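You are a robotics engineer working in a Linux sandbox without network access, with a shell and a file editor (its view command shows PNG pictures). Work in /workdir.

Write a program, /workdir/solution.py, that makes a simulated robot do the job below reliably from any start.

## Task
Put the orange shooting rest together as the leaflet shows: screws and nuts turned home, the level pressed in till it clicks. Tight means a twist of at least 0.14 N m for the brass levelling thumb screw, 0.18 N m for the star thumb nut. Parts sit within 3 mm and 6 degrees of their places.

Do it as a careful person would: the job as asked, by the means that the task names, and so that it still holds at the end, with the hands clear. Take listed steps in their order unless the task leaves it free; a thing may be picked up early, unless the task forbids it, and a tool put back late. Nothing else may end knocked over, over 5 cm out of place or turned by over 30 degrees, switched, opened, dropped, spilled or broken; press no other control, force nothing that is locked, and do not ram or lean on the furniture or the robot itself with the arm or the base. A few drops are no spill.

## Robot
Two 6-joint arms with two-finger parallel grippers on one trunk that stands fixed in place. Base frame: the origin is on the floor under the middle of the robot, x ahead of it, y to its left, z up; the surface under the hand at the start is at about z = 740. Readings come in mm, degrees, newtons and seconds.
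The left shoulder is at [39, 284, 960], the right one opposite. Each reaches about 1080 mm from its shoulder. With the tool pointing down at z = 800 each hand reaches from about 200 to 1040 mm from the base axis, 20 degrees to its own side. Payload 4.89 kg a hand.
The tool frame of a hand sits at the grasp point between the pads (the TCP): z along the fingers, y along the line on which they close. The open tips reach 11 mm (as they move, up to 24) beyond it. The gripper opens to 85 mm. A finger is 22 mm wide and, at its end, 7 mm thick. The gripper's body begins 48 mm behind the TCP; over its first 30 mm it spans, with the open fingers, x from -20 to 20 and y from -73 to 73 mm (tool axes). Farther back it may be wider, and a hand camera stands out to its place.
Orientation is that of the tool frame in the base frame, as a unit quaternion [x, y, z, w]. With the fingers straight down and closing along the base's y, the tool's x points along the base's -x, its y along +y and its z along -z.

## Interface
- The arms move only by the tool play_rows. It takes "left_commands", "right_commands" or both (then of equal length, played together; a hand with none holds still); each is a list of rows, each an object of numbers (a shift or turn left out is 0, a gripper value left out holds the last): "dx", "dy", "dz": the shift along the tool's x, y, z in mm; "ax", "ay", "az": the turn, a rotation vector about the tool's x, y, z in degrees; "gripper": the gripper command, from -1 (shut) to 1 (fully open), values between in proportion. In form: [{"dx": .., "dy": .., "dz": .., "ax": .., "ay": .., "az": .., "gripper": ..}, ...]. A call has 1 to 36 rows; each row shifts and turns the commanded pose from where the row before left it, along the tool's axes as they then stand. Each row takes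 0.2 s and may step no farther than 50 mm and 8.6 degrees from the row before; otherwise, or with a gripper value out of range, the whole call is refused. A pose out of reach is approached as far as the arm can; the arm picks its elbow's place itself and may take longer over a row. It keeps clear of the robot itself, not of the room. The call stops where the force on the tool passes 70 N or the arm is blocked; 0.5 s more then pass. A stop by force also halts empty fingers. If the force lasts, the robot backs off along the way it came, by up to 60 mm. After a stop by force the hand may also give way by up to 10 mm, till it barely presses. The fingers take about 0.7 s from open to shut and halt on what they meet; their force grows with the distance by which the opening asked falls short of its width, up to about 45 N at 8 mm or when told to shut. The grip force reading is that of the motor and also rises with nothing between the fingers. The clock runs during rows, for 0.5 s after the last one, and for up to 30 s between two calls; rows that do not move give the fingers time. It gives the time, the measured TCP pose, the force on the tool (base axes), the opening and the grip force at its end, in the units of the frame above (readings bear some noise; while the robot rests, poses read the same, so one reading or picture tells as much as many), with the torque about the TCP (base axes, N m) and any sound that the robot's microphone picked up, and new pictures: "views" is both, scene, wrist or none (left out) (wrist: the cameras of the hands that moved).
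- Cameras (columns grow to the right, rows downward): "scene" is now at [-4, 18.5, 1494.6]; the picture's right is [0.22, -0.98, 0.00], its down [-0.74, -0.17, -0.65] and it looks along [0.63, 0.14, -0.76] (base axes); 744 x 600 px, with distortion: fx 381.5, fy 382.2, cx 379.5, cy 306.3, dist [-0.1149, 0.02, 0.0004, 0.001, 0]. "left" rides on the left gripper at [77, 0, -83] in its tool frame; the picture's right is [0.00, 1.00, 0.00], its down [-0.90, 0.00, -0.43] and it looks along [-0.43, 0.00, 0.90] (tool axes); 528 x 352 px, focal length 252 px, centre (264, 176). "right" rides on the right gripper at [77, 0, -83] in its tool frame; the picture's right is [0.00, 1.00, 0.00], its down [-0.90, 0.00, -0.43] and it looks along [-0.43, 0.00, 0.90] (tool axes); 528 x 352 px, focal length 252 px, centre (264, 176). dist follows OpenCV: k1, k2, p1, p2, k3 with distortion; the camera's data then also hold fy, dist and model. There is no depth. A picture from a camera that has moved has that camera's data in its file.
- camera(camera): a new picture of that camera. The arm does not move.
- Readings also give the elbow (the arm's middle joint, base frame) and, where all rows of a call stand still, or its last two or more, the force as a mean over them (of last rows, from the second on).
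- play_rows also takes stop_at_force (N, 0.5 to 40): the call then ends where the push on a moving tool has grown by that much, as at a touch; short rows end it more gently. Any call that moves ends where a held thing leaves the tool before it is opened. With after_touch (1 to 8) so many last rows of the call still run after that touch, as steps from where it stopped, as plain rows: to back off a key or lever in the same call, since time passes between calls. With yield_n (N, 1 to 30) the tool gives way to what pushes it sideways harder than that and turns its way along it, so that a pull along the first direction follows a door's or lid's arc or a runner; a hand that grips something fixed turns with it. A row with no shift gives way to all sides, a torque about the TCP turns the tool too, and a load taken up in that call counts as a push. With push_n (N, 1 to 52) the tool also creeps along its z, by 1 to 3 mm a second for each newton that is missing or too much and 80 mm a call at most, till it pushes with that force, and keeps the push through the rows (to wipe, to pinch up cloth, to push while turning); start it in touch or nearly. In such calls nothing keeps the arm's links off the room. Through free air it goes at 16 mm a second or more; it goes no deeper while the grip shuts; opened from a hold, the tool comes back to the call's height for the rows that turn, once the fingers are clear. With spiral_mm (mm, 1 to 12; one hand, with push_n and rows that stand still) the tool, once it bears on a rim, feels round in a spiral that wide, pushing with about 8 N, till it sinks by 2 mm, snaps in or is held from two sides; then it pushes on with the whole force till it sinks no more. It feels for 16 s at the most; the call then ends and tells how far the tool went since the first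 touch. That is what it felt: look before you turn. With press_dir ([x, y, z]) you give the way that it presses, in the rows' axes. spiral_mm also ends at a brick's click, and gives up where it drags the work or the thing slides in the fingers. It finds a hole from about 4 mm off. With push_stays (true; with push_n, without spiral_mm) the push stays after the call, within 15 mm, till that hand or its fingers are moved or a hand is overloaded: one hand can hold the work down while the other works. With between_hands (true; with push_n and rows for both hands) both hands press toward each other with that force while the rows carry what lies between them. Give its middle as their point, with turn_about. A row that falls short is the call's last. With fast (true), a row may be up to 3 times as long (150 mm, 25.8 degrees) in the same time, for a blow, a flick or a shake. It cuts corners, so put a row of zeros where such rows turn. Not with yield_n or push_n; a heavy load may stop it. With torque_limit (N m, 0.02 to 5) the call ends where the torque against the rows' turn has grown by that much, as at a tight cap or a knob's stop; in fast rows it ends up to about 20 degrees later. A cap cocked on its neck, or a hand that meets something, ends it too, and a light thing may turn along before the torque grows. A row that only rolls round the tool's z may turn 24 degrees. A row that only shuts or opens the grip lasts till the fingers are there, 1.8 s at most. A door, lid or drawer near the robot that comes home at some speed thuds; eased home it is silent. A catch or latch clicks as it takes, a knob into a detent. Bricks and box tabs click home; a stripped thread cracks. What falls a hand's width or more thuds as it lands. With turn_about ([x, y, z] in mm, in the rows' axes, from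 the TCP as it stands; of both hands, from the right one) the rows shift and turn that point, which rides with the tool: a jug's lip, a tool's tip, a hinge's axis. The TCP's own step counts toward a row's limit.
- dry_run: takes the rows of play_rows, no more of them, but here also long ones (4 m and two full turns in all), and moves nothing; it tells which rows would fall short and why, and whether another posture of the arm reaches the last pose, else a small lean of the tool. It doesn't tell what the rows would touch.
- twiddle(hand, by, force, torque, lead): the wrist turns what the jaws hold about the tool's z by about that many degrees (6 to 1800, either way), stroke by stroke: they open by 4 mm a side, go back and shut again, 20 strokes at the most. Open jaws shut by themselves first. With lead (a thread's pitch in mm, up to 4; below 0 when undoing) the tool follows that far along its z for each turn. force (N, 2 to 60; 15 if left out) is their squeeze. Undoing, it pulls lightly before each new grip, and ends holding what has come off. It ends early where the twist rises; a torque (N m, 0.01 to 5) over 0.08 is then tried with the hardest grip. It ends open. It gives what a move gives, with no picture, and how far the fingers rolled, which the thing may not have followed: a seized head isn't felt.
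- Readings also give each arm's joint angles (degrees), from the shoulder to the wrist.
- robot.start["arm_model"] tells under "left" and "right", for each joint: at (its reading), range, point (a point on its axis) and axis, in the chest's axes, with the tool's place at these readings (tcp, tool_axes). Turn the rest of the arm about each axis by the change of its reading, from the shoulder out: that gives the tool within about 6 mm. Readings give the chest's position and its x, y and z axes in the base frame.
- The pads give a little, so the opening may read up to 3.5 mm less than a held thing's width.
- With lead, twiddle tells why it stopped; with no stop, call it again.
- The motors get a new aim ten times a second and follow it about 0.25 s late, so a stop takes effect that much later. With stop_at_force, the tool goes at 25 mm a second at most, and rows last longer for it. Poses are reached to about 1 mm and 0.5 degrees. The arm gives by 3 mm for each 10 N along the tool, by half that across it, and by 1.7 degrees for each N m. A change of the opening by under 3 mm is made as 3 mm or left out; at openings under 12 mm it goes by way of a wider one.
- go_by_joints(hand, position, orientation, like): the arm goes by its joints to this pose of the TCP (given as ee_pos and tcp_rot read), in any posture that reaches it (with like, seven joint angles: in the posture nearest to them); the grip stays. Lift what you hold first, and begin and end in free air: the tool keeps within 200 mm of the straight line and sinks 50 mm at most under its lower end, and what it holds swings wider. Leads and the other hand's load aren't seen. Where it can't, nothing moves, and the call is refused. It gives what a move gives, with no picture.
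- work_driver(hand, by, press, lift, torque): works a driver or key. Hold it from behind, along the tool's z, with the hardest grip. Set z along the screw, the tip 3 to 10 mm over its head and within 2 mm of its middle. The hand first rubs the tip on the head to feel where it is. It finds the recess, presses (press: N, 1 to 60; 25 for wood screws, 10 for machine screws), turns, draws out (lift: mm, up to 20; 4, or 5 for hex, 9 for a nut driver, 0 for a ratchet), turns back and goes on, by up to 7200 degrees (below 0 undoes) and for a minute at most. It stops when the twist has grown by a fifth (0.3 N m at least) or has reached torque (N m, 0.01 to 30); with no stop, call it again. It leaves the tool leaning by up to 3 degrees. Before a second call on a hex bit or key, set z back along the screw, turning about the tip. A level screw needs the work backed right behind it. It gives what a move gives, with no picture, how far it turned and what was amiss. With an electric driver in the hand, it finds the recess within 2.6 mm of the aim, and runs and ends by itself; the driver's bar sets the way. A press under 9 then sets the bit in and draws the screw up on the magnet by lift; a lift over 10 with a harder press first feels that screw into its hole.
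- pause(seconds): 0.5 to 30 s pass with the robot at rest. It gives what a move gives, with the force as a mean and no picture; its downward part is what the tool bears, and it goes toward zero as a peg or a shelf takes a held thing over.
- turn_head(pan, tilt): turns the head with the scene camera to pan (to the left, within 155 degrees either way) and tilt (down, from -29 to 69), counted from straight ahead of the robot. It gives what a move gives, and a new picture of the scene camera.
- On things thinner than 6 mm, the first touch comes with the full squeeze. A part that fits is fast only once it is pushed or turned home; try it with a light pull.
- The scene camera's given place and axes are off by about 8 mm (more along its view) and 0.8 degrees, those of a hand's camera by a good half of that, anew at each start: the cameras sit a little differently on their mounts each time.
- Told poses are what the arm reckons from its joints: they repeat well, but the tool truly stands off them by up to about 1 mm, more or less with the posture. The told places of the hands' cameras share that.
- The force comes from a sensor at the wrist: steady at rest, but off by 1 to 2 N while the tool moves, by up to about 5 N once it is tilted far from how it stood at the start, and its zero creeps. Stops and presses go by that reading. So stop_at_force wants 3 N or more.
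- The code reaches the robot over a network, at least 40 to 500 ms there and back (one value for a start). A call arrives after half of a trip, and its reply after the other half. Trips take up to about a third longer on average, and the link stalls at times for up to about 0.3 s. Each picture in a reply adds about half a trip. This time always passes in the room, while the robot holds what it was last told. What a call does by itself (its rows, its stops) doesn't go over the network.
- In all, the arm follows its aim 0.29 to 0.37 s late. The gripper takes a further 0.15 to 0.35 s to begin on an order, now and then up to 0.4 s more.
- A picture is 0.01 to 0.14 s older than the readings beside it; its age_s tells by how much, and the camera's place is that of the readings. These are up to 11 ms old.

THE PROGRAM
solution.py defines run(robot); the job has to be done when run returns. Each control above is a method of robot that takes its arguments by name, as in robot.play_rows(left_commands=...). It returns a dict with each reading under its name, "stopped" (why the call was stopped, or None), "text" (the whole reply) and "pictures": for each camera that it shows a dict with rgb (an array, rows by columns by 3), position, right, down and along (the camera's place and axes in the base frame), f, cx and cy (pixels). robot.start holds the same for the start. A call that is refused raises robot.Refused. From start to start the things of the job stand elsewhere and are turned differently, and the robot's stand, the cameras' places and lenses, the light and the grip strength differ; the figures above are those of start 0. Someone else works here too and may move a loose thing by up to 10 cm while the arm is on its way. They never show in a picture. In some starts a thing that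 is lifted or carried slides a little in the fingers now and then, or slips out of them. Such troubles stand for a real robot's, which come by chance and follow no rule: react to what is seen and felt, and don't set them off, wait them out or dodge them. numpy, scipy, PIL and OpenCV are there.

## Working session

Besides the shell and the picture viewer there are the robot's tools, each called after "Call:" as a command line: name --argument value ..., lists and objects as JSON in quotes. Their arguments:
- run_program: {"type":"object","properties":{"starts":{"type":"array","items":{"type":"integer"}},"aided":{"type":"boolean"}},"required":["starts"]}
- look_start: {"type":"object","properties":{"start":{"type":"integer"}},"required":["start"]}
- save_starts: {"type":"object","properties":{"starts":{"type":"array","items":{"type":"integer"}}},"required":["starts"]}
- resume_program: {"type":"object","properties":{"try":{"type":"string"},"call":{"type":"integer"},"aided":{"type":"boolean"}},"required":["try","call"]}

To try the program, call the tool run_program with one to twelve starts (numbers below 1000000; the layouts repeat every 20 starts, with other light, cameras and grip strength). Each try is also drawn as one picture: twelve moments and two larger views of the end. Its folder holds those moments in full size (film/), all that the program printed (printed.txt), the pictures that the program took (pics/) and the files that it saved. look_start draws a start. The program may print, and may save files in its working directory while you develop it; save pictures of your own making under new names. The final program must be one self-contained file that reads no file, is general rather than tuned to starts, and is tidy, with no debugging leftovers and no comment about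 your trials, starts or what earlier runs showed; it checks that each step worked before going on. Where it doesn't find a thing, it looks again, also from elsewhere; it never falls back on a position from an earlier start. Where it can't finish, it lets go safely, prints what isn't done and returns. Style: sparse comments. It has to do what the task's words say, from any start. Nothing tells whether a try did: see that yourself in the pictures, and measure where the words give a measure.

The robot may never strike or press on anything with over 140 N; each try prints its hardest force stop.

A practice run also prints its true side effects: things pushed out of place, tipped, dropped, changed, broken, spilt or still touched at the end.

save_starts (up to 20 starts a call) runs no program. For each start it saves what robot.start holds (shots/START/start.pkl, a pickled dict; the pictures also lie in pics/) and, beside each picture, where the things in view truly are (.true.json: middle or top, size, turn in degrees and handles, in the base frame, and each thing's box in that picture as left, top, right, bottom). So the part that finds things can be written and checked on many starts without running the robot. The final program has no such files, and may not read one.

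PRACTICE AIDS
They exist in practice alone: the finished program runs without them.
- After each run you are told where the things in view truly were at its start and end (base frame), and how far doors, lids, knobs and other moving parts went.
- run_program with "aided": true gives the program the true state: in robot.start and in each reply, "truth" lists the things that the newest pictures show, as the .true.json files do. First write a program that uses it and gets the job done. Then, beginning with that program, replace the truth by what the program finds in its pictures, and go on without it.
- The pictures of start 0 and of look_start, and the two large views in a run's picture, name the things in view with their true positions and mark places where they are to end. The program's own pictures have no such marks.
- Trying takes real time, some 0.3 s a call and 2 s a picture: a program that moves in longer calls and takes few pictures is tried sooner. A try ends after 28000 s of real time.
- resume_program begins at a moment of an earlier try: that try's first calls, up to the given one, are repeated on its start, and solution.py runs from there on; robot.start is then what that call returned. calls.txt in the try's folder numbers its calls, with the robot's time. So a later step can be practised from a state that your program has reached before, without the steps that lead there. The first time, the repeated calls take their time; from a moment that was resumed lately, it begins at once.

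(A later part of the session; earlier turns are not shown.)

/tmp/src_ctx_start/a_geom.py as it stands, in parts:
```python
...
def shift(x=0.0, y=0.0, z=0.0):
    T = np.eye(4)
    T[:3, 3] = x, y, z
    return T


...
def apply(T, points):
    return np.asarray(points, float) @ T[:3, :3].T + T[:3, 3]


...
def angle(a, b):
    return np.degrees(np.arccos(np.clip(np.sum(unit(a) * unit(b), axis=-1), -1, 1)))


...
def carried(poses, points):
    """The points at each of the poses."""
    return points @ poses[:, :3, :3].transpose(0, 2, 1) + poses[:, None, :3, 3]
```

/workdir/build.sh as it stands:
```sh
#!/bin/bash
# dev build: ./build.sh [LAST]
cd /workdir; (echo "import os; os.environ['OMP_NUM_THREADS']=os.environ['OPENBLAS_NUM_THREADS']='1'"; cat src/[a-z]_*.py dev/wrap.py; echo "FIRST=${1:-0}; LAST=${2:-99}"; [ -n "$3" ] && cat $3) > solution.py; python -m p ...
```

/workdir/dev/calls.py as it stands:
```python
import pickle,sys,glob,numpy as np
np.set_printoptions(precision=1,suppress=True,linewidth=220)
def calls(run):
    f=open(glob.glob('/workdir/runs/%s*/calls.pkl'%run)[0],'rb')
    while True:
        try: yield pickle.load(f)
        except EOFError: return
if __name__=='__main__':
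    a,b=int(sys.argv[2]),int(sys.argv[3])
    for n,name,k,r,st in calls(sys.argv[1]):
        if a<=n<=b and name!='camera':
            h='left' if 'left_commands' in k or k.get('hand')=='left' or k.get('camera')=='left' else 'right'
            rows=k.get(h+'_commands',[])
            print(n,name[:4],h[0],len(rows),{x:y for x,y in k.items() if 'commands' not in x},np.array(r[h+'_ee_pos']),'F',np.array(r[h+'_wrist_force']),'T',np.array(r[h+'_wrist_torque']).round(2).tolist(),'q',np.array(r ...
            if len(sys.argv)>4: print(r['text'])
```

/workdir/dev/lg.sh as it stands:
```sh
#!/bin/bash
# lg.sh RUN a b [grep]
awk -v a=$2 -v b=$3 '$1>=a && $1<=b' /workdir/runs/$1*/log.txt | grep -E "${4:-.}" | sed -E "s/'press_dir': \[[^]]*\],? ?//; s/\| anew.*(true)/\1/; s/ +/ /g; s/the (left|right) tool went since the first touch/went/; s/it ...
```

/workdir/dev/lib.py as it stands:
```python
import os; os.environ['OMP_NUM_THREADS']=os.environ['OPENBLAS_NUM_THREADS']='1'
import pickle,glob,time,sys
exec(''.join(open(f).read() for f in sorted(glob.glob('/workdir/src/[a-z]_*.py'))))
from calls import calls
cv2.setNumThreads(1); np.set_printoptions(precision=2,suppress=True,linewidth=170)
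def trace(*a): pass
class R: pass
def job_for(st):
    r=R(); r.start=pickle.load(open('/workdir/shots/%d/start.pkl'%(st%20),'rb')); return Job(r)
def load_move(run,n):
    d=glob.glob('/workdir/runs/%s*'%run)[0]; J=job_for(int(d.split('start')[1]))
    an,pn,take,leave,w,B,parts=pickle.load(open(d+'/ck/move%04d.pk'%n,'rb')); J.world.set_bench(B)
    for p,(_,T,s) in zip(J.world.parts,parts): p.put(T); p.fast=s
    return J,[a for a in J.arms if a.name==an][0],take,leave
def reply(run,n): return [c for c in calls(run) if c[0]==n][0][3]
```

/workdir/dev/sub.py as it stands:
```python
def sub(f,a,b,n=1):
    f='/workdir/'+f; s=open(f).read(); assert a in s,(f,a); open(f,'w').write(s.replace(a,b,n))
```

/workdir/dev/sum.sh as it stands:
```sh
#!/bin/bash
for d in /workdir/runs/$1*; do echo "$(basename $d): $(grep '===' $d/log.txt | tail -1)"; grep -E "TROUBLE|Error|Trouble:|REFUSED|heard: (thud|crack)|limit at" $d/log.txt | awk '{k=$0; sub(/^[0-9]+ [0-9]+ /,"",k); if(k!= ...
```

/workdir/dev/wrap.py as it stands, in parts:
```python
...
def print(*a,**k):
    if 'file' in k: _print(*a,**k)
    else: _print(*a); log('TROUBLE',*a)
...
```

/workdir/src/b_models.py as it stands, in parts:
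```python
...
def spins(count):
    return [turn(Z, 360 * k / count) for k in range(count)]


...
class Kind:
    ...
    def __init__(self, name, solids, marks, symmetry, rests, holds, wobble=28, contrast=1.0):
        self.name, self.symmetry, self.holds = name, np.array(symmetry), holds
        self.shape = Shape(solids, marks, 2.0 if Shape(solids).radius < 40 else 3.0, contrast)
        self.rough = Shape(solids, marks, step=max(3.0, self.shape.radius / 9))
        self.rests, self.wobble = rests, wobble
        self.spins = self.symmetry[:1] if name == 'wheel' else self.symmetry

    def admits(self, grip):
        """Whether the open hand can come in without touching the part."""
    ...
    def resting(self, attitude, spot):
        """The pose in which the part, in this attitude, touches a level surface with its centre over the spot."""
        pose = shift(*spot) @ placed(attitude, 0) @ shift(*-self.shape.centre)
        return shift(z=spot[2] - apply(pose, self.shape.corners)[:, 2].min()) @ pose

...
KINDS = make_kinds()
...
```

Call:
run_program --starts '[100,102,104,105,108,109,114,117]'

```text
start 100: the program ran to its end; ended at 2320 s after 633 calls; force stops 0; side effects: none; picture: runs/026_start100/film.png
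truly, at the start (base frame, mm): brass thrust ring middle [630.0, 335.0, 764.0], turned -90.0 degrees; height wheel middle [640.0, 455.0, 767.0], turned -90.0 degrees; square column middle [744.0, 309.0, 803.0], turned 143.0 degrees; black bag cradle middle [734.0, -224.0, 779.0], turned 10.0 degrees; red tipped stop pin middle [760.0, 465.0, 798.0], turned -90.0 degrees; steel side jaw middle [464.0, -57.0, 759.0], turned -30.0 degrees; white nylon washer middle [595.0, -265.0, 765.0], turned -90.0 degrees; steel side jaw middle [477.0, -159.0, 762.0], turned -18.0 degrees; white nylon washer middle [540.0, -265.0, 765.0], turned -90.0 degrees; leather sand bag middle [725.0, -60.0, 780.0], turned 0.0 degrees; brass levelling thumb screw middle [459.0, 470.0, 751.0], turned 143.0 degrees; brass levelling thumb screw middle [455.0, 525.0, 751.0], turned -21.0 degrees; brass levelling thumb screw middle [438.0, 156.0, 755.0], turned -124.0 degrees; round spirit level middle [480.0, 225.0, 749.0], turned 88.0 degrees; star thumb nut middle [470.0, 352.0, 756.0], turned -28.0 degrees; star thumb nut middle [478.0, 3.0, 756.0], turned 58.0 degrees
truly, at the end (base frame, mm): brass thrust ring middle [675.0, 120.0, 810.0], turned -105.0 degrees; height wheel middle [675.0, 110.0, 819.0], turned -91.0 degrees; square column middle [675.0, 121.0, 823.0], turned -91.0 degrees; black bag cradle middle [702.0, 120.0, 869.0], turned -91.0 degrees; red tipped stop pin middle [751.0, 119.0, 918.0], turned -121.0 degrees; steel side jaw middle [674.0, 56.0, 892.0], turned -91.0 degrees; steel side jaw middle [676.0, 185.0, 892.0], turned 89.0 degrees; leather sand bag middle [676.0, 120.0, 906.0], turned -91.0 degrees; brass levelling thumb screw middle [737.0, 12.0, 777.0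], turned -161.0 degrees; brass levelling thumb screw middle [550.0, 121.0, 777.0], turned -71.0 degrees; brass levelling thumb screw middle [738.0, 229.0, 777.0], turned -160.0 degrees; round spirit level middle [600.0, 121.0, 798.0], turned 72.0 degrees; star thumb nut middle [674.0, 53.0, 901.0], turned -64.0 degrees; star thumb nut middle [676.0, 189.0, 901.0], turned 50.0 degrees; patch tin middle [565.0, 740.0, 767.0], turned -90.0 degrees; brass rod guide middle [565.0, 645.0, 767.0], turned -90.0 degrees

start 102: the program ran to its end; ended at 2338 s after 636 calls; force stops 0; side effects: none; picture: runs/026_start102/film.png
truly, at the start (base frame, mm): brass thrust ring middle [730.0, 335.0, 764.0], turned -90.0 degrees; height wheel middle [740.0, 455.0, 767.0], turned -90.0 degrees; square column middle [801.0, 344.0, 799.0], turned 27.0 degrees; black bag cradle middle [840.0, -267.0, 784.0], turned 172.0 degrees; red tipped stop pin middle [860.0, 465.0, 798.0], turned -90.0 degrees; steel side jaw middle [584.0, -144.0, 762.0], turned -3.0 degrees; white nylon washer middle [695.0, -265.0, 765.0], turned -90.0 degrees; steel side jaw middle [561.0, -243.0, 754.0], turned -164.0 degrees; white nylon washer middle [640.0, -265.0, 765.0], turned -90.0 degrees; leather sand bag middle [825.0, -60.0, 780.0], turned 0.0 degrees; brass levelling thumb screw middle [557.0, 474.0, 751.0], turned -98.0 degrees; brass levelling thumb screw middle [570.0, 220.0, 755.0], turned -99.0 degrees; brass levelling thumb screw middle [564.0, 499.0, 755.0], turned -2.0 degrees; round spirit level middle [550.0, 25.0, 749.0], turned -72.0 degrees; star thumb nut middle [567.0, 292.0, 756.0], turned 28.0 degrees; star thumb nut middle [587.0, 102.0,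 756.0], turned 48.0 degrees
truly, at the end (base frame, mm): height wheel middle [775.0, 110.0, 819.0], turned -92.0 degrees; square column middle [775.0, 121.0, 823.0], turned 0.0 degrees; black bag cradle middle [803.0, 120.0, 869.0], turned -90.0 degrees; red tipped stop pin middle [851.0, 120.0, 918.0], turned -120.0 degrees; steel side jaw middle [776.0, 186.0, 892.0], turned 90.0 degrees; steel side jaw middle [775.0, 56.0, 892.0], turned -90.0 degrees; leather sand bag middle [776.0, 121.0, 906.0], turned -90.0 degrees; brass levelling thumb screw middle [837.0, 229.0, 777.0], turned -88.0 degrees; brass levelling thumb screw middle [838.0, 12.0, 777.0], turned 64.0 degrees; brass levelling thumb screw middle [650.0, 120.0, 777.0], turned -175.0 degrees; round spirit level middle [700.0, 120.0, 798.0], turned -59.0 degrees; star thumb nut middle [775.0, 53.0, 901.0], turned 25.0 degrees; star thumb nut middle [775.0, 189.0, 901.0], turned 51.0 degrees; patch tin middle [665.0, 740.0, 767.0], turned -90.0 degrees; brass rod guide middle [665.0, 645.0, 767.0], turned -90.0 degrees

start 104: the program ran to its end; ended at 2600 s after 748 calls; force stops 0; side effects: none; picture: runs/026_start104/film.png
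truly, at the start (base frame, mm): brass thrust ring middle [780.0, 185.0, 764.0], turned -90.0 degrees; height wheel middle [790.0, 305.0, 767.0], turned -90.0 degrees; square column middle [900.0, 190.0, 803.0], turned -90.0 degrees; black bag cradle middle [945.0, -397.0, 781.0], turned -58.0 degrees; red tipped stop pin middle [910.0, 315.0, 798.0], turned -90.0 degrees; steel side jaw middle [610.0, -33.0, 754.0], turned 93.0 degrees; white nylon washer middle [745.0, -415.0, 765.0], turned -90.0 degrees; steel side jaw middle [678.0, -481.0, 762.0], turned -157.0 degrees; white nylon washer middle [690.0, -415.0, 765.0], turned -90.0 degrees; leather sand bag middle [869.0, -235.0, 780.0], turned 21.0 degrees; brass levelling thumb screw middle [649.0, 352.0, 767.0], turned 86.0 degrees; brass levelling thumb screw middle [610.0, 252.0, 751.0], turned 95.0 degrees; brass levelling thumb screw middle [662.0, 131.0, 767.0], turned 77.0 degrees; round spirit level middle [592.0, 185.0, 749.0], turned -99.0 degrees; star thumb nut middle [697.0, -187.0, 768.0], turned 73.0 degrees; star thumb nut middle [585.0, 129.0, 756.0], turned -161.0 degrees
truly, at the end (base frame, mm): brass thrust ring middle [825.0, -30.0, 810.0], turned -105.0 degrees; height wheel middle [825.0, -40.0, 819.0], turned -91.0 degrees; square column middle [826.0, -30.0, 823.0], turned -90.0 degrees; black bag cradle middle [853.0, -30.0, 869.0], turned -90.0 degrees; red tipped stop pin middle [902.0, -30.0, 918.0], turned -115.0 degrees; steel side jaw middle [826.0, 35.0, 892.0], turned 89.0 degrees; steel side jaw middle [826.0, -95.0, 892.0], turned -90.0 degrees; leather sand bag middle [825.0, -30.0, 906.0], turned 90.0 degrees; brass levelling thumb screw middle [700.0, -30.0,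 777.0], turned 164.0 degrees; brass levelling thumb screw middle [888.0, 78.0, 777.0], turned 169.0 degrees; brass levelling thumb screw middle [887.0, -138.0, 776.0], turned 163.0 degrees; round spirit level middle [750.0, -30.0, 798.0], turned -112.0 degrees; star thumb nut middle [826.0, -98.0, 901.0], turned 88.0 degrees; star thumb nut middle [826.0, 38.0, 901.0], turned -164.0 degrees; patch tin middle [715.0, 590.0, 767.0], turned -90.0 degrees
A setback: the jaw slipped out of the fingers.
A setback: the pin did not go in.

start 105: the program ran to its end; ended at 2173 s after 625 calls; force stops 0; side effects: none; picture: runs/026_start105/film.png
truly, at the start (base frame, mm): brass thrust ring middle [680.0, 335.0, 764.0], turned -90.0 degrees; height wheel middle [690.0, 455.0, 767.0], turned -90.0 degrees; square column middle [830.0, 262.0, 772.0], turned 51.0 degrees; black bag cradle middle [806.0, -209.0, 782.0], turned -113.0 degrees; red tipped stop pin middle [810.0, 465.0, 798.0], turned -90.0 degrees; steel side jaw middle [537.0, -195.0, 764.0], turned -104.0 degrees; white nylon washer middle [645.0, -265.0, 765.0], turned -90.0 degrees; steel side jaw middle [497.0, -136.0, 754.0], turned -89.0 degrees; white nylon washer middle [590.0, -265.0, 765.0], turned -90.0 degrees; leather sand bag middle [775.0, -60.0, 780.0], turned 0.0 degrees; brass levelling thumb screw middle [503.0, 495.0, 751.0], turned -79.0 degrees; brass levelling thumb screw middle [497.0, 166.0, 751.0], turned 60.0 degrees; brass levelling thumb screw middle [502.0, 285.0, 755.0], turned 45.0 degrees; round spirit level middle [509.0, 188.0, 749.0], turned 30.0 degrees; star thumb nut middle [529.0, 389.0, 756.0], turned 82.0 degrees; star thumb nut middle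 [480.0, -55.0, 756.0], turned -161.0 degrees
truly, at the end (base frame, mm): brass thrust ring middle [724.0, 120.0, 810.0], turned -105.0 degrees; height wheel middle [725.0, 110.0, 819.0], turned -91.0 degrees; square column middle [724.0, 120.0, 823.0], turned 179.0 degrees; black bag cradle middle [752.0, 120.0, 869.0], turned -91.0 degrees; red tipped stop pin middle [801.0, 119.0, 918.0], turned -121.0 degrees; steel side jaw middle [723.0, 56.0, 892.0], turned -91.0 degrees; steel side jaw middle [726.0, 185.0, 892.0], turned 88.0 degrees; leather sand bag middle [725.0, 120.0, 906.0], turned -91.0 degrees; brass levelling thumb screw middle [788.0, 228.0, 777.0], turned -176.0 degrees; brass levelling thumb screw middle [600.0, 121.0, 777.0], turned 94.0 degrees; brass levelling thumb screw middle [787.0, 12.0, 777.0], turned 65.0 degrees; round spirit level middle [650.0, 120.0, 798.0], turned 30.0 degrees; star thumb nut middle [726.0, 189.0, 901.0], turned 51.0 degrees; star thumb nut middle [724.0, 53.0, 901.0], turned -129.0 degrees; patch tin middle [615.0, 740.0, 767.0], turned -90.0 degrees; brass rod guide middle [615.0, 645.0, 767.0], turned -90.0 degrees

start 108: the program ran to its end; ended at 2298 s after 639 calls; force stops 0; side effects: none; picture: runs/026_start108/film.png
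truly, at the start (base frame, mm): brass thrust ring middle [680.0, 335.0, 764.0], turned -90.0 degrees; height wheel middle [690.0, 455.0, 767.0], turned -90.0 degrees; square column middle [800.0, 340.0, 803.0], turned -90.0 degrees; black bag cradle middle [803.0, -290.0, 784.0], turned -147.0 degrees; red tipped stop pin middle [810.0, 465.0, 798.0], turned -90.0 degrees; steel side jaw middle [491.0, -261.0, 754.0], turned 72.0 degrees; white nylon washer middle [645.0, -265.0, 765.0], turned -90.0 degrees; steel side jaw middle [513.0, -163.0, 754.0], turned -59.0 degrees; white nylon washer middle [590.0, -265.0, 765.0], turned -90.0 degrees; leather sand bag middle [808.0, -91.0, 780.0], turned -77.0 degrees; brass levelling thumb screw middle [489.0, 460.0, 755.0], turned 86.0 degrees; brass levelling thumb screw middle [478.0, 360.0, 751.0], turned -106.0 degrees; brass levelling thumb screw middle [517.0, 434.0, 754.0], turned 134.0 degrees; round spirit level middle [534.0, 299.0, 749.0], turned 19.0 degrees; star thumb nut middle [482.0, 28.0, 756.0], turned 40.0 degrees; star thumb nut middle [583.0, -125.0, 768.0], turned 114.0 degrees
truly, at the end (base frame, mm): brass thrust ring middle [726.0, 120.0, 810.0], turned -106.0 degrees; height wheel middle [726.0, 110.0, 819.0], turned -90.0 degrees; square column middle [726.0, 121.0, 823.0], turned -90.0 degrees; black bag cradle middle [754.0, 120.0, 869.0], turned -90.0 degrees; red tipped stop pin middle [802.0, 119.0, 918.0], turned -120.0 degrees; steel side jaw middle [726.0, 55.0, 892.0], turned -91.0 degrees; steel side jaw middle [727.0, 185.0, 892.0], turned 89.0 degrees; leather sand bag middle [727.0, 120.0, 906.0], turned -90.0 degrees; brass levelling thumb screw middle [600.0, 121.0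, 777.0], turned -113.0 degrees; brass levelling thumb screw middle [788.0, 228.0, 777.0], turned -175.0 degrees; brass levelling thumb screw middle [787.0, 12.0, 777.0], turned 78.0 degrees; round spirit level middle [650.0, 121.0, 798.0], turned 0.0 degrees; star thumb nut middle [727.0, 188.0, 901.0], turned 51.0 degrees; star thumb nut middle [726.0, 52.0, 901.0], turned 86.0 degrees; patch tin middle [615.0, 740.0, 767.0], turned -90.0 degrees; brass rod guide middle [615.0, 645.0, 767.0], turned -90.0 degrees

start 109: the program ran to its end; ended at 2421 s after 781 calls; force stops 0; side effects: none; picture: runs/026_start109/film.png
truly, at the start (base frame, mm): brass thrust ring middle [680.0, 235.0, 764.0], turned -90.0 degrees; height wheel middle [690.0, 355.0, 767.0], turned -90.0 degrees; square column middle [758.0, 213.0, 799.0], turned 163.0 degrees; black bag cradle middle [773.0, -300.0, 787.0], turned -90.0 degrees; red tipped stop pin middle [810.0, 365.0, 798.0], turned -90.0 degrees; steel side jaw middle [528.0, -80.0, 762.0], turned 114.0 degrees; white nylon washer middle [645.0, -365.0, 765.0], turned -90.0 degrees; steel side jaw middle [532.0, -198.0, 762.0], turned -109.0 degrees; white nylon washer middle [590.0, -365.0, 765.0], turned -90.0 degrees; leather sand bag middle [762.0, -161.0, 780.0], turned -23.0 degrees; brass levelling thumb screw middle [504.0, 276.0, 751.0], turned -119.0 degrees; brass levelling thumb screw middle [475.0, 63.0, 751.0], turned -108.0 degrees; brass levelling thumb screw middle [501.0, 431.0, 755.0], turned 114.0 degrees; round spirit level middle [506.0, 41.0, 749.0], turned -83.0 degrees; star thumb nut middle [495.0, -4.0, 756.0], turned -32.0 degrees; star thumb nut middle [482.0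, 192.0, 756.0], turned -153.0 degrees
truly, at the end (base frame, mm): brass thrust ring middle [725.0, 21.0, 810.0], turned -105.0 degrees; height wheel middle [726.0, 10.0, 819.0], turned -90.0 degrees; square column middle [725.0, 21.0, 823.0], turned 179.0 degrees; black bag cradle middle [752.0, 21.0, 869.0], turned -90.0 degrees; red tipped stop pin middle [801.0, 21.0, 918.0], turned -106.0 degrees; steel side jaw middle [725.0, 86.0, 892.0], turned 90.0 degrees; steel side jaw middle [725.0, -44.0, 892.0], turned -90.0 degrees; leather sand bag middle [726.0, 21.0, 906.0], turned 90.0 degrees; brass levelling thumb screw middle [788.0, -87.0, 777.0], turned -144.0 degrees; brass levelling thumb screw middle [787.0, 129.0, 777.0], turned 164.0 degrees; brass levelling thumb screw middle [600.0, 20.0, 777.0], turned 147.0 degrees; round spirit level middle [650.0, 20.0, 798.0], turned 0.0 degrees; star thumb nut middle [725.0, -47.0, 901.0], turned -56.0 degrees; star thumb nut middle [725.0, 89.0, 901.0], turned -164.0 degrees; patch tin middle [615.0, 640.0, 767.0], turned -90.0 degrees; brass rod guide middle [615.0, 545.0, 767.0], turned -90.0 degrees
A setback: the screw slipped out of the fingers.
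A setback: the level slipped out of the fingers.

start 114: the program ran to its end; ended at 2605 s after 727 calls; force stops 0; side effects: none; picture: runs/026_start114/film.png
truly, at the start (base frame, mm): brass thrust ring middle [730.0, 235.0, 764.0], turned -90.0 degrees; height wheel middle [740.0, 355.0, 767.0], turned -90.0 degrees; square column middle [825.0, 214.0, 803.0], turned -122.0 degrees; black bag cradle middle [857.0, -310.0, 782.0], turned 20.0 degrees; red tipped stop pin middle [860.0, 365.0, 798.0], turned -90.0 degrees; steel side jaw middle [535.0, -43.0, 754.0], turned -58.0 degrees; white nylon washer middle [695.0, -365.0, 765.0], turned -90.0 degrees; steel side jaw middle [690.0, -302.0, 766.0], turned 148.0 degrees; white nylon washer middle [640.0, -365.0, 765.0], turned -90.0 degrees; leather sand bag middle [825.0, -160.0, 780.0], turned 0.0 degrees; brass levelling thumb screw middle [549.0, 450.0, 751.0], turned 114.0 degrees; brass levelling thumb screw middle [578.0, 260.0, 750.0], turned 98.0 degrees; brass levelling thumb screw middle [562.0, 153.0, 755.0], turned 31.0 degrees; round spirit level middle [543.0, 397.0, 749.0], turned 155.0 degrees; star thumb nut middle [605.0, 75.0, 768.0], turned -173.0 degrees; star thumb nut middle [585.0, -211.0, 756.0], turned -123.0 degrees
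truly, at the end (base frame, mm): brass thrust ring middle [774.0, 20.0, 810.0], turned -105.0 degrees; height wheel middle [775.0, 9.0, 819.0], turned -90.0 degrees; square column middle [774.0, 21.0, 823.0], turned -2.0 degrees; black bag cradle middle [802.0, 20.0, 869.0], turned -91.0 degrees; red tipped stop pin middle [851.0, 19.0, 918.0], turned -107.0 degrees; steel side jaw middle [776.0, 85.0, 892.0], turned 88.0 degrees; steel side jaw middle [773.0, -44.0, 892.0], turned -91.0 degrees; leather sand bag middle [775.0, 21.0, 906.0], turned 88.0 degrees; brass levelling thumb screw middle [649.0, 21.0, 777.0], turned 111.0 degrees; brass levelling thumb screw middle [837.0, 128.0, 777.0], turned 80.0 degrees; brass levelling thumb screw middle [837.0, -88.0, 777.0], turned 80.0 degrees; round spirit level middle [699.0, 21.0, 798.0], turned 135.0 degrees; star thumb nut middle [776.0, 89.0, 901.0], turned -165.0 degrees; star thumb nut middle [773.0, -47.0, 901.0], turned -129.0 degrees; patch tin middle [665.0, 640.0, 767.0], turned -90.0 degrees; brass rod guide middle [665.0, 545.0, 767.0], turned -90.0 degrees
A setback: the washer cannot be put there as it is held.

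start 117: the program ran to its end; ended at 2526 s after 752 calls; force stops 0; side effects: none; picture: runs/026_start117/film.png
truly, at the start (base frame, mm): brass thrust ring middle [730.0, 285.0, 764.0], turned -90.0 degrees; height wheel middle [740.0, 405.0, 767.0], turned -90.0 degrees; square column middle [797.0, 287.0, 799.0], turned 162.0 degrees; black bag cradle middle [845.0, -277.0, 781.0], turned 177.0 degrees; red tipped stop pin middle [860.0, 415.0, 798.0], turned -90.0 degrees; steel side jaw middle [698.0, -372.0, 763.0], turned 48.0 degrees; white nylon washer middle [695.0, -315.0, 765.0], turned -90.0 degrees; steel side jaw middle [580.0, -337.0, 762.0], turned 121.0 degrees; white nylon washer middle [640.0, -315.0, 765.0], turned -90.0 degrees; leather sand bag middle [776.0, -113.0, 780.0], turned 178.0 degrees; brass levelling thumb screw middle [649.0, 349.0, 779.0], turned -178.0 degrees; brass levelling thumb screw middle [608.0, 283.0, 767.0], turned -116.0 degrees; brass levelling thumb screw middle [597.0, 134.0, 756.0], turned -151.0 degrees; round spirit level middle [537.0, 199.0, 749.0], turned -46.0 degrees; star thumb nut middle [526.0, 43.0, 756.0], turned 83.0 degrees; star thumb nut middle [585.0, 209.0, 756.0], turned 113.0 degrees
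truly, at the end (base frame, mm): height wheel middle [775.0, 60.0, 819.0], turned -91.0 degrees; square column middle [774.0, 71.0, 823.0], turned 180.0 degrees; black bag cradle middle [802.0, 70.0, 869.0], turned -90.0 degrees; red tipped stop pin middle [851.0, 70.0, 918.0], turned -121.0 degrees; steel side jaw middle [774.0, 5.0, 892.0], turned -91.0 degrees; steel side jaw middle [775.0, 135.0, 892.0], turned 90.0 degrees; leather sand bag middle [775.0, 70.0, 906.0], turned -91.0 degrees; brass levelling thumb screw middle [838.0, 179.0, 777.0], turned 172.0 degrees; brass levelling thumb screw middle [836.0, -38.0, 777.0], turned -177.0 degrees; brass levelling thumb screw middle [650.0, 72.0, 777.0], turned 35.0 degrees; round spirit level middle [700.0, 72.0, 798.0], turned -47.0 degrees; star thumb nut middle [774.0, 2.0, 901.0], turned -131.0 degrees; star thumb nut middle [775.0, 138.0, 901.0], turned 119.0 degrees; patch tin middle [665.0, 690.0, 767.0], turned -90.0 degrees; brass rod guide middle [665.0, 595.0, 767.0], turned -90.0 degrees
A setback: the nut is not where it was.
A setback: the nut is not where it was.
```

```bash
cd /workdir; N=8 dev/sum.sh 026; W=200 dev/lg.sh 026*start104 0 9999 'pin|height' | tail -22; echo; W=200 dev/lg.sh 026*start114 0 9999 'washer|TROUBLE' | tail -24; echo;  W=200 dev/lg.sh 026*start117 0 9999 'nut|TROUBLE' | tail -24
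```

```text
026_start100: 632 2313 === checkpoint step 16 call 632 pics 136 cpu 75 rss 390
026_start102: 635 2330 === checkpoint step 16 call 635 pics 132 cpu 79 rss 389
026_start104: 747 2592 === checkpoint step 16 call 747 pics 173 cpu 98 rss 388
   404 1421    . play r 36  [ 812.4 -267.4  984.6] F [-0.2  0.6 -0.8] gap 4.5 heard: thud | STOP25 the held thing left the tool
   405 1423 TROUBLE A setback: the jaw slipped out of the fingers.
   670 2419 TROUBLE A setback: the pin did not go in.
026_start105: 624 2166 === checkpoint step 16 call 624 pics 131 cpu 73 rss 388
026_start108: 638 2291 === checkpoint step 16 call 638 pics 132 cpu 76 rss 395
026_start109: 780 2414 === checkpoint step 16 call 780 pics 178 cpu 100 rss 390
   63 139 TROUBLE A setback: the screw slipped out of the fingers.
   292 1081 TROUBLE A setback: the level slipped out of the fingers.
026_start114: 726 2597 === checkpoint step 16 call 726 pics 159 cpu 89 rss 392
   497 1699 TROUBLE A setback: the washer cannot be put there as it is held.
026_start117: 751 2519 === checkpoint step 16 call 751 pics 179 cpu 96 rss 391
   539 1880 TROUBLE A setback: the nut is not where it was.
548 1749 height 6.0 5.5 13.6
591 2038 height 5.4 5.5 13.6
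635 2325 height 0.8 0 28
636 2328 height 0.5
650 2359 study pin kept 406 0.69 [ 85.6 345.3 6. ] tilt 0 yaw -0 | anew 405 0.69 [ 85.4 345.2 6.1] tilt 0 yaw -54 
650 2359 MOVE pin left w 18 lean 30 tilt 30>30 from [ 85.6 345.3 6. ] tilt 0 yaw -0 to [ 75.4 -0.3 124.8] tilt 0 yaw -0 
653 2365 reach pin q 0.78 [ 1.1 -0.1 -0.6] 
663 2390 still pin q 0.55 [0.3 0.5 0.3] [ 0.5 -0.8 -0.3] 
667 2397 height 18.1 0 19
668 2400 height 17.1
669 2417 height 13.8
670 2419 TROUBLE A setback: the pin did not go in.
676 2433 height 16.1 0.0 18
677 2435 height 14.3
678 2454 height -5.5
722 2538 study pin kept 253 0.48 [ 85.2 345.4 0.3] tilt 0 yaw 0 | anew 434 0.71 [ 85.9 345.6 5.8] tilt 0 yaw -71 
722 2538 MOVE pin left w 18 lean 30 tilt 30>30 from [ 85.9 345.6 5.8] tilt 0 yaw -0 to [ 75.5 -1.8 124.8] tilt 1 yaw -0 
725 2544 reach pin q 0.80 [ 0.8 0.1 -0.6] 
736 2570 still pin q 0.53 [-0.7 0. -0.5] [ 0.4 -0.5 -0.2] 
740 2581 height 0.1 0 19
747 2592 study pin kept 345 0.61 [ 77.2 0. 125.2] tilt 0 yaw -0 | anew 348 0.62 [ 77.2 -0.1 125.2] tilt 0 yaw -42 
747 2592 SEATED pin [ 77.2 0. 125.2] tilt 0 yaw -0 misfit 2.6 1.1 [0.1 0.8 1.9] 

46 93 missing screw screw screw level ring wheel column cradle jaw jaw washer washer nut nut bag pin
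452 1587 study washer kept 223 0.69 [ -79.8 -385. 12.2] tilt 1 yaw 0 | anew 226 0.70 [ -79.8 -384.9 12.2] tilt 3 yaw -66 
452 1587 MOVE washer right w 20 lean 0 tilt 1>0 from [ -79.8 -385. 12.2] tilt 1 yaw -0 to [ -0.6 68.8 129.3] tilt 0 yaw -90 
455 1593 reach washer q 0.71 [-0.3 -0. 0. ] 
466 1620 still washer q 0.21 [-0.2 0.5 -0.1] [-0.1 0.1 0. ] 
478 1652 study washer kept 165 0.58 [ -0.7 69.5 130.9] tilt 0 yaw 0 | anew 167 0.59 [ -0.6 69.4 130.9] tilt 2 yaw 165 
478 1652 SEATED washer [ -0.7 69.5 130.9] tilt 0 yaw -0 misfit 0.7 0.6 [-0.3 -0.5 0.4] 
484 1668 study washer kept 234 0.72 [-134.4 -385. 11.9] tilt 2 yaw -0 | anew 235 0.72 [-134.4 -385. 11.9] tilt 3 yaw -59 
484 1668 MOVE washer right w 20 lean 0 tilt 2>0 from [-134.4 -385. 11.9] tilt 2 yaw -0 to [ -0.5 -66.8 129.9] tilt 0 yaw 90 
487 1674 reach washer q 0.75 [-0.2 0.1 0. ] 
497 1699 still washer q -0.16 [ 0.1 -0.1 0.1] [-0. -0.1 0. ] 
497 1699 SLID? washer q 0.60 [-0.6 1. -4. ] [ 0.7 2.1 -0.1] 
497 1699 TROUBLE A setback: the washer cannot be put there as it is held.
546 1807 study washer kept 223 0.69 [-135.3 -385.7 12.3] tilt 0 yaw -0 | anew 222 0.68 [-135.3 -385.7 12.3] tilt 2 yaw 23 
546 1807 MOVE washer right w 20 lean 0 tilt 0>0 from [-135.3 -385.7 12.3] tilt 0 yaw -0 to [ -0.8 -66.7 129.9] tilt 0 yaw 90 
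549 1813 reach washer q 0.74 [-0.1 0.1 -0. ] 
562 1842 still washer q 0.61 [-0.1 1.4 -0. ] [0. 0.4 0. ] 
573 1867 study washer kept 182 0.66 [ -1.2 -66.6 130.2] tilt 1 yaw -0 | anew 181 0.66 [ -1.2 -66.6 130.2] tilt 2 yaw -15 
573 1867 SEATED washer [ -1.2 -66.6 130.2] tilt 1 yaw -0 misfit 0.6 0.7 [ 0.5 -0.3 -0.1] 

507 1800 study nut kept 479 0.65 [-248.8 -26.4 21.8] tilt 179 yaw 173 | anew 479 0.65 [-248.8 -26.4 21.7] tilt 179 yaw 173 
507 1800 MOVE nut right w 14 lean 135 tilt 45>45 from [-249. -26.8 21. ] tilt 180 yaw 173 to [-264.8 -24.7 0.1] tilt 90 yaw -36 
511 1820 reach nut q 0.71 [0.7 1.4 0. ] 
521 1844 still nut q 0.38 [-0.8 0.1 -0.6] [-0. 0. -0.1] 
521 1844 SLID? nut q 0.65 [-1.7 -0.9 -1.2] [ 0.6 4.2 -1.5] 
524 1847 still nut q 0.66 [-0.1 0.5 -0.1] [-0.2 0. 0.2] 
535 1865 study nut kept 449 0.67 [-264.7 -24.3 2.6] tilt 91 yaw 135 | anew 462 0.69 [-264.7 -24.4 2.8] tilt 91 yaw 154 
535 1865 MOVE nut left w 28 lean 60 tilt 30>60 from [-264.7 -24.3 0.1] tilt 90 yaw 134 to [-280. -40. -12.] tilt 0 yaw 0 
539 1880 reach nut q 0.73 [3.4 3.7 0.5] 
539 1880 TROUBLE A setback: the nut is not where it was.
579 1958 study nut kept 490 0.71 [-264.3 -24.1 2.4] tilt 91 yaw 134 | anew 489 0.71 [-264.3 -24.2 2.6] tilt 91 yaw 164 
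579 1958 MOVE nut right w 28 lean 60 tilt 30>60 from [-264.3 -24.1 0.1] tilt 90 yaw 134 to [-280. -40. -12.] tilt 0 yaw 0 
582 1963 reach nut q 0.73 [2.2 2.2 0.6] 
582 1963 TROUBLE A setback: the nut is not where it was.
623 2047 study nut kept 482 0.70 [-264.3 -24.2 2.1] tilt 91 yaw 134 | anew 484 0.70 [-264.3 -24.2 2.3] tilt 91 yaw 160 
623 2047 MOVE nut left w 28 lean 45 tilt 45>45 from [-264.3 -24.2 0.1] tilt 90 yaw 134 to [-280. -40. -12.] tilt 0 yaw 0 
627 2062 reach nut q 0.67 [0.4 0.3 0.2] 
637 2085 still nut q 0.54 [-0.5 0.5 -0.4] [ 0.2 1.2 -0.1] 
648 2104 study nut kept 375 0.60 [-280. -39.5 -12.1] tilt 0 yaw 146 | anew 383 0.61 [-280.1 -39.3 -12.1] tilt 0 yaw -70 
648 2104 MOVE nut right w 28 lean 0 tilt 0>0 from [-280. -39.5 -12.1] tilt 0 yaw 146 to [ -0.7 -67.1 132.7] tilt 1 yaw 89 
652 2118 reach nut q 0.69 [ 0. 0.8 -0.4] 
662 2140 still nut q 0.62 [ 0.3 -0.2 0.3] [ 0.3 -0.2 -0.2] 
690 2385 study nut kept 138 0.26 [ -1.2 -67.1 132.6] tilt 2 yaw 83 | anew 325 0.58 [ -1.3 -67.4 132.3] tilt 1 yaw -6 
690 2385 SEATED nut [ -1.3 -67.4 132.3] tilt 1 yaw -6 misfit 1.1 23.7 [-0.7 -0.4 -1. ] 
```

```bash
cd /workdir/dev && cat > s3.py <<'E'
from lib import *
import collections
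seen=collections.Counter()
for d in sorted(glob.glob('/workdir/runs/02[0245]*')):
    try: C=calls(d.split('/')[-1])
    except Exception as e: continue
    S=set()
    for c in C:
        for t in c[3].get('truth') or []:
            if t['tilt']>40 and any(w in t['name'] for w in ('nut','level','pin','column')): S.add((t['name'][-8:],t['tilt'],t['centre'][2],tuple(t['centre'][:2])))
    for s in S: seen[s[:3]]+=1
for k,v in sorted(seen.items()):
    if k[2]<785: print(k,v,end='; ')
print()
for n in ('nut','level','pin','column','screw','jaw','bag'):
    k=KINDS[n]; c=(k.shape.corners.min(0)+k.shape.corners.max(0))/2
    print(n,[(round(angle(r[:3,2],Z)),round(apply(k.resting(r,(0,0,740)),c)[2],1)) for r in k.rests])
E
python s3.py
```

```text
('e column', 75, 760.0) 5; ('e column', 75, 763.0) 2; ('e column', 75, 772.0) 5; ('e column', 75, 774.0) 1; ('e column', 75, 775.0) 1; ('e column', 76, 760.0) 1; ('e column', 76, 761.0) 1; ('e column', 76, 762.0) 1; ('e column', 76, 763.0) 1; ('e column', 76, 772.0) 1; ('e column', 76, 775.0) 1; ('e column', 77, 760.0) 2; ('e column', 77, 767.0) 2; ('e column', 77, 768.0) 1; ('e column', 77, 772.0) 13; ('e column', 77, 773.0) 1; ('e column', 77, 775.0) 2; ('e column', 77, 777.0) 1; ('e column', 77, 778.0) 1; ('e column', 77, 780.0) 1; ('e column', 78, 772.0) 1; ('e column', 78, 773.0) 1; ('e column', 78, 782.0) 1; ('e column', 79, 773.0) 1; ('e column', 80, 773.0) 1; ('e column', 110, 776.0) 1; ('humb nut', 41, 757.0) 2; ('humb nut', 41, 769.0) 2; ('humb nut', 42, 757.0) 1; ('humb nut', 42, 769.0) 2; ('humb nut', 43, 757.0) 1; ('humb nut', 43, 765.0) 1; ('humb nut', 43, 769.0) 1; ('humb nut', 44, 757.0) 3; ('humb nut', 44, 759.0) 2; ('humb nut', 44, 760.0) 1; ('humb nut', 44, 761.0) 1; ('humb nut', 45, 764.0) 1; ('humb nut', 46,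 757.0) 1; ('humb nut', 47, 756.0) 1; ('humb nut', 47, 757.0) 1; ('humb nut', 47, 759.0) 1; ('humb nut', 47, 764.0) 1; ('humb nut', 48, 756.0) 1; ('humb nut', 51, 756.0) 1; ('humb nut', 52, 756.0) 1; ('humb nut', 53, 756.0) 1; ('humb nut', 54, 755.0) 1; ('humb nut', 54, 756.0) 1; ('humb nut', 55, 755.0) 2; ('humb nut', 56, 755.0) 1; ('humb nut', 57, 755.0) 2; ('humb nut', 58, 755.0) 1; ('humb nut', 71, 752.0) 28; ('humb nut', 71, 764.0) 5; ('humb nut', 71, 766.0) 9; ('humb nut', 71, 767.0) 1; ('humb nut', 71, 770.0) 2; ('humb nut', 71, 778.0) 1; ('humb nut', 71, 782.0) 1; ('humb nut', 72, 752.0) 10; ('humb nut', 72, 753.0) 1; ('humb nut', 72, 764.0) 2; ('humb nut', 72, 765.0) 1; ('humb nut', 72, 766.0) 8; ('humb nut', 72, 770.0) 1; ('humb nut', 72, 778.0) 1; ('humb nut', 79, 753.0) 1; ('humb nut', 81, 769.0) 1; ('humb nut', 83, 754.0) 1; ('humb nut', 83, 758.0) 1; ('humb nut', 83, 767.0) 1; ('humb nut', 85, 754.0) 1; ('humb nut', 86, 754.0) 1; ('humb nut', 86, 757.0) 1; ('humb nut', 89, 766.0) 1; ('humb nut', 89, 779.0) 1; ('humb nut', 90, 754.0) 24; ('humb nut', 90, 766.0) 24; ('humb nut', 90, 767.0) 1; ('humb nut', 90, 768.0) 6; ('humb nut', 90, 769.0) 1; ('humb nut', 90, 771.0) 2; ('humb nut', 90, 772.0) 2; ('humb nut', 90, 780.0) 3; ('humb nut', 90, 783.0) 2; ('humb nut', 90, 784.0) 2; ('humb nut', 92, 756.0) 1; ('humb nut', 103, 770.0) 1; ('humb nut', 112, 760.0) 1; ('humb nut', 174, 760.0) 1; ('humb nut', 179, 757.0) 1; ('humb nut', 180, 756.0) 1; ('it level', 48, 749.0) 1; ('it level', 48, 763.0) 1; ('it level', 81, 751.0) 2; ('it level', 81, 752.0) 1; ('it level', 81, 753.0) 2; ('it level', 81, 758.0) 2; ('it level', 88, 751.0) 1; ('it level', 88, 755.0) 1; ('it level', 88, 760.0) 1; ('it level', 89, 751.0) 1; ('it level', 89, 757.0) 1; ('it level', 89, 763.0) 1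; ('it level', 89, 766.0) 2; ('it level', 90, 751.0) 26; ('it level', 90, 752.0) 1; ('it level', 90, 753.0) 2; ('it level', 90, 754.0) 3; ('it level', 90, 760.0) 2; ('it level', 90, 763.0) 13; ('it level', 90, 764.0) 4; ('it level', 90, 765.0) 5; ('it level', 90, 766.0) 2; ('it level', 90, 767.0) 1; ('it level', 90, 768.0) 2; ('it level', 90, 769.0) 2; ('it level', 90, 772.0) 2; ('it level', 90, 773.0) 1; ('it level', 90, 776.0) 1; ('it level', 90, 780.0) 2; ('it level', 90, 781.0) 1; ('it level', 90, 782.0) 1; ('it level', 91, 751.0) 2; ('it level', 91, 754.0) 1; ('it level', 91, 760.0) 1; ('it level', 91, 763.0) 2; ('it level', 91, 768.0) 1; ('it level', 92, 751.0) 1; ('it level', 92, 754.0) 3; ('it level', 92, 755.0) 1; ('it level', 92, 759.0) 1; ('it level', 92, 760.0) 1; ('it level', 92, 766.0) 1; ('it level', 92, 771.0) 1; ('it level', 93, 751.0) 1; ('it level', 93, 753.0) 1; ('it level', 93, 754.0) 1; ('it level', 94, 759.0) 1; ('it level', 179, 750.0) 1; ('it level', 179, 767.0) 1; ('it level', 180, 749.0) 10; ('it level', 180, 750.0) 8; ('it level', 180, 761.0) 3; ('it level', 180, 762.0) 1; ('it level', 180, 763.0) 2; ('it level', 180, 764.0) 3; ('it level', 180, 768.0) 1; ('it level', 180, 775.0) 1; ('it level', 180, 779.0) 1; ('mb screw', 49, 770.0) 1; ('mb screw', 49, 783.0) 1; ('mb screw', 60, 755.0) 1; ('mb screw', 60, 758.0) 1; ('mb screw', 60, 763.0) 1; ('mb screw', 63, 754.0) 1; ('mb screw', 68, 752.0) 3; ('mb screw', 69, 754.0) 1; ('mb screw', 69, 760.0) 1; ('mb screw', 70, 759.0) 1; ('mb screw', 70, 760.0) 1; ('mb screw', 71, 754.0) 3; ('mb screw', 71, 770.0) 1; ('mb screw', 72, 750.0) 41; ('mb screw', 72, 751.0) 86; ('mb screw', 72, 752.0) 1; ('mb screw', 72, 753.0) 4; ('mb screw', 72, 757.0) 1; ('mb screw', 72, 758.0) 4; ('mb screw', 72, 762.0) 8; ('mb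 screw', 72, 763.0) 19; ('mb screw', 72, 764.0) 26; ('mb screw', 72, 765.0) 25; ('mb screw', 72, 766.0) 2; ('mb screw', 72, 768.0) 3; ('mb screw', 72, 769.0) 3; ('mb screw', 72, 770.0) 1; ('mb screw', 72, 771.0) 3; ('mb screw', 72, 772.0) 2; ('mb screw', 72, 776.0) 5; ('mb screw', 72, 777.0) 3; ('mb screw', 72, 780.0) 1; ('mb screw', 72, 783.0) 1; ('mb screw', 72, 784.0) 1; ('mb screw', 73, 750.0) 4; ('mb screw', 73, 751.0) 3; ('mb screw', 73, 753.0) 3; ('mb screw', 73, 754.0) 2; ('mb screw', 73, 758.0) 3; ('mb screw', 73, 759.0) 1; ('mb screw', 73, 762.0) 3; ('mb screw', 73, 763.0) 4; ('mb screw', 73, 764.0) 2; ('mb screw', 73, 765.0) 5; ('mb screw', 73, 766.0) 2; ('mb screw', 73, 769.0) 1; ('mb screw', 73, 776.0) 2; ('mb screw', 73, 777.0) 1; ('mb screw', 74, 751.0) 5; ('mb screw', 74, 752.0) 1; ('mb screw', 74, 753.0) 2; ('mb screw', 74, 754.0) 2; ('mb screw', 74, 757.0) 1; ('mb screw', 74, 758.0) 2; ('mb screw', 74, 777.0) 1; ('mb screw', 75, 760.0) 2; ('mb screw', 80, 765.0) 1; ('mb screw', 81, 766.0) 1; ('mb screw', 81, 775.0) 1; ('mb screw', 81, 779.0) 1; ('mb screw', 82, 765.0) 2; ('mb screw', 82, 779.0) 1; ('mb screw', 89, 755.0) 1; ('mb screw', 89, 767.0) 2; ('mb screw', 90, 754.0) 6; ('mb screw', 90, 755.0) 33; ('mb screw', 90, 758.0) 2; ('mb screw', 90, 763.0) 3; ('mb screw', 90, 764.0) 1; ('mb screw', 90, 766.0) 8; ('mb screw', 90, 767.0) 38; ('mb screw', 90, 768.0) 4; ('mb screw', 90, 769.0) 8; ('mb screw', 90, 772.0) 2; ('mb screw', 90, 773.0) 1; ('mb screw', 90, 777.0) 1; ('mb screw', 90, 780.0) 4; ('mb screw', 90, 781.0) 5; ('mb screw', 90, 782.0) 1; ('mb screw', 91, 755.0) 3; ('mb screw', 91, 756.0) 1; ('mb screw', 91, 757.0) 1; ('mb screw', 91, 758.0) 2; ('mb screw', 91, 759.0) 2; ('mb screw', 91, 764.0) 1; ('mb screw', 91, 767.0) 2; ('mb screw', 91, 769.0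) 1; ('mb screw', 91, 781.0) 2; ('mb screw', 92, 755.0) 1; ('mb screw', 92, 756.0) 3; ('mb screw', 92, 769.0) 1; ('mb screw', 92, 774.0) 1; ('mb screw', 93, 756.0) 2; ('mb screw', 93, 778.0) 1; ('mb screw', 94, 756.0) 1; ('mb screw', 94, 757.0) 1; ('mb screw', 94, 762.0) 1; ('mb screw', 95, 758.0) 1; ('mb screw', 95, 763.0) 1; ('mb screw', 95, 768.0) 1; ('mb screw', 97, 762.0) 1; ('mb screw', 97, 771.0) 1; ('mb screw', 132, 767.0) 1; ('mb screw', 133, 767.0) 1; ('mb screw', 134, 767.0) 1; ('mb screw', 135, 767.0) 1; ('mb screw', 136, 767.0) 1; ('mb screw', 137, 767.0) 1; ('mb screw', 138, 767.0) 1; ('mb screw', 140, 767.0) 1; ('mb screw', 141, 767.0) 1; ('mb screw', 142, 767.0) 1; ('mb screw', 177, 764.0) 1; ('mb screw', 179, 776.0) 1; ('mb screw', 180, 763.0) 7; ('mb screw', 180, 764.0) 6; ('mb screw', 180, 775.0) 3; ('mb screw', 180, 776.0) 2; ('mb screw', 180, 777.0) 2; ('mb screw', 180, 778.0) 1; ('mb screw', 180, 782.0) 1; ('stop pin', 74, 767.0) 1; ('stop pin', 81, 750.0) 1; ('stop pin', 85, 764.0) 1; ('stop pin', 87, 748.0) 2; ('stop pin', 87, 759.0) 1; ('stop pin', 87, 760.0) 9; ('stop pin', 87, 765.0) 1; ('stop pin', 87, 777.0) 2; ('stop pin', 89, 748.0) 1; ('stop pin', 89, 751.0) 1; ('stop pin', 89, 752.0) 1; ('stop pin', 89, 756.0) 1; ('stop pin', 90, 761.0) 1; ('stop pin', 99, 755.0) 1; ('stop pin', 107, 772.0) 2; 
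nut [(0, np.float64(756.5)), (90, np.float64(753.2)), (71, np.float64(753.2)), (180, np.float64(756.5))]
level [(0, np.float64(749.6)), (90, np.float64(750.9)), (55, np.float64(749.9)), (180, np.float64(749.6))]
pin [(0, np.float64(781.6)), (87, np.float64(747.8)), (180, np.float64(781.6))]
column [(0, np.float64(786.8)), (77, np.float64(760.5)), (77, np.float64(762.5)), (109, np.float64(763.7)), (180, np.float64(786.8))]
screw [(0, np.float64(763.0)), (72, np.float64(750.8)), (90, np.float64(754.5)), (180, np.float64(763.0))]
jaw [(0, np.float64(753.9)), (90, np.float64(759.2)), (90, np.float64(764.8)), (90, np.float64(764.8)), (146, np.float64(742.6))]
bag [(0, np.float64(767.2)), (90, np.float64(764.4)), (90, np.float64(784.2)), (180, np.float64(767.2))]
```

```bash
cd /workdir && cat > /tmp/ed.py <<'E'
import sys; sys.path.insert(0,'/workdir/dev')
from sub import sub
sub('src/b_models.py',"""        self.spins = self.symmetry[:1] if name == 'wheel' else self.symmetry
""","""        self.spins = self.symmetry[:1] if name == 'wheel' else self.symmetry
        self.hull = np.vstack(carried(np.array(spins(24 if name == 'nut' else 1)), self.shape.corners))
""")
sub('src/b_models.py',"return shift(z=spot[2] - apply(pose, self.shape.corners)[:, 2].min()) @ pose","return shift(z=spot[2] - apply(pose, self.hull)[:, 2].min()) @ pose")
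E
python /tmp/ed.py; cd dev; python - <<'E'
from lib import *
k=KINDS['nut']; print([(round(angle(r[:3,2],Z)),round(apply(k.resting(r,(0,0,740)),(0,0,16.5))[2],1)) for r in k.rests])
E
cd ..; ./build.sh
```

```text
[(0, np.float64(756.5)), (90, np.float64(754.4)), (71, np.float64(752.2)), (180, np.float64(756.5))]
built
```

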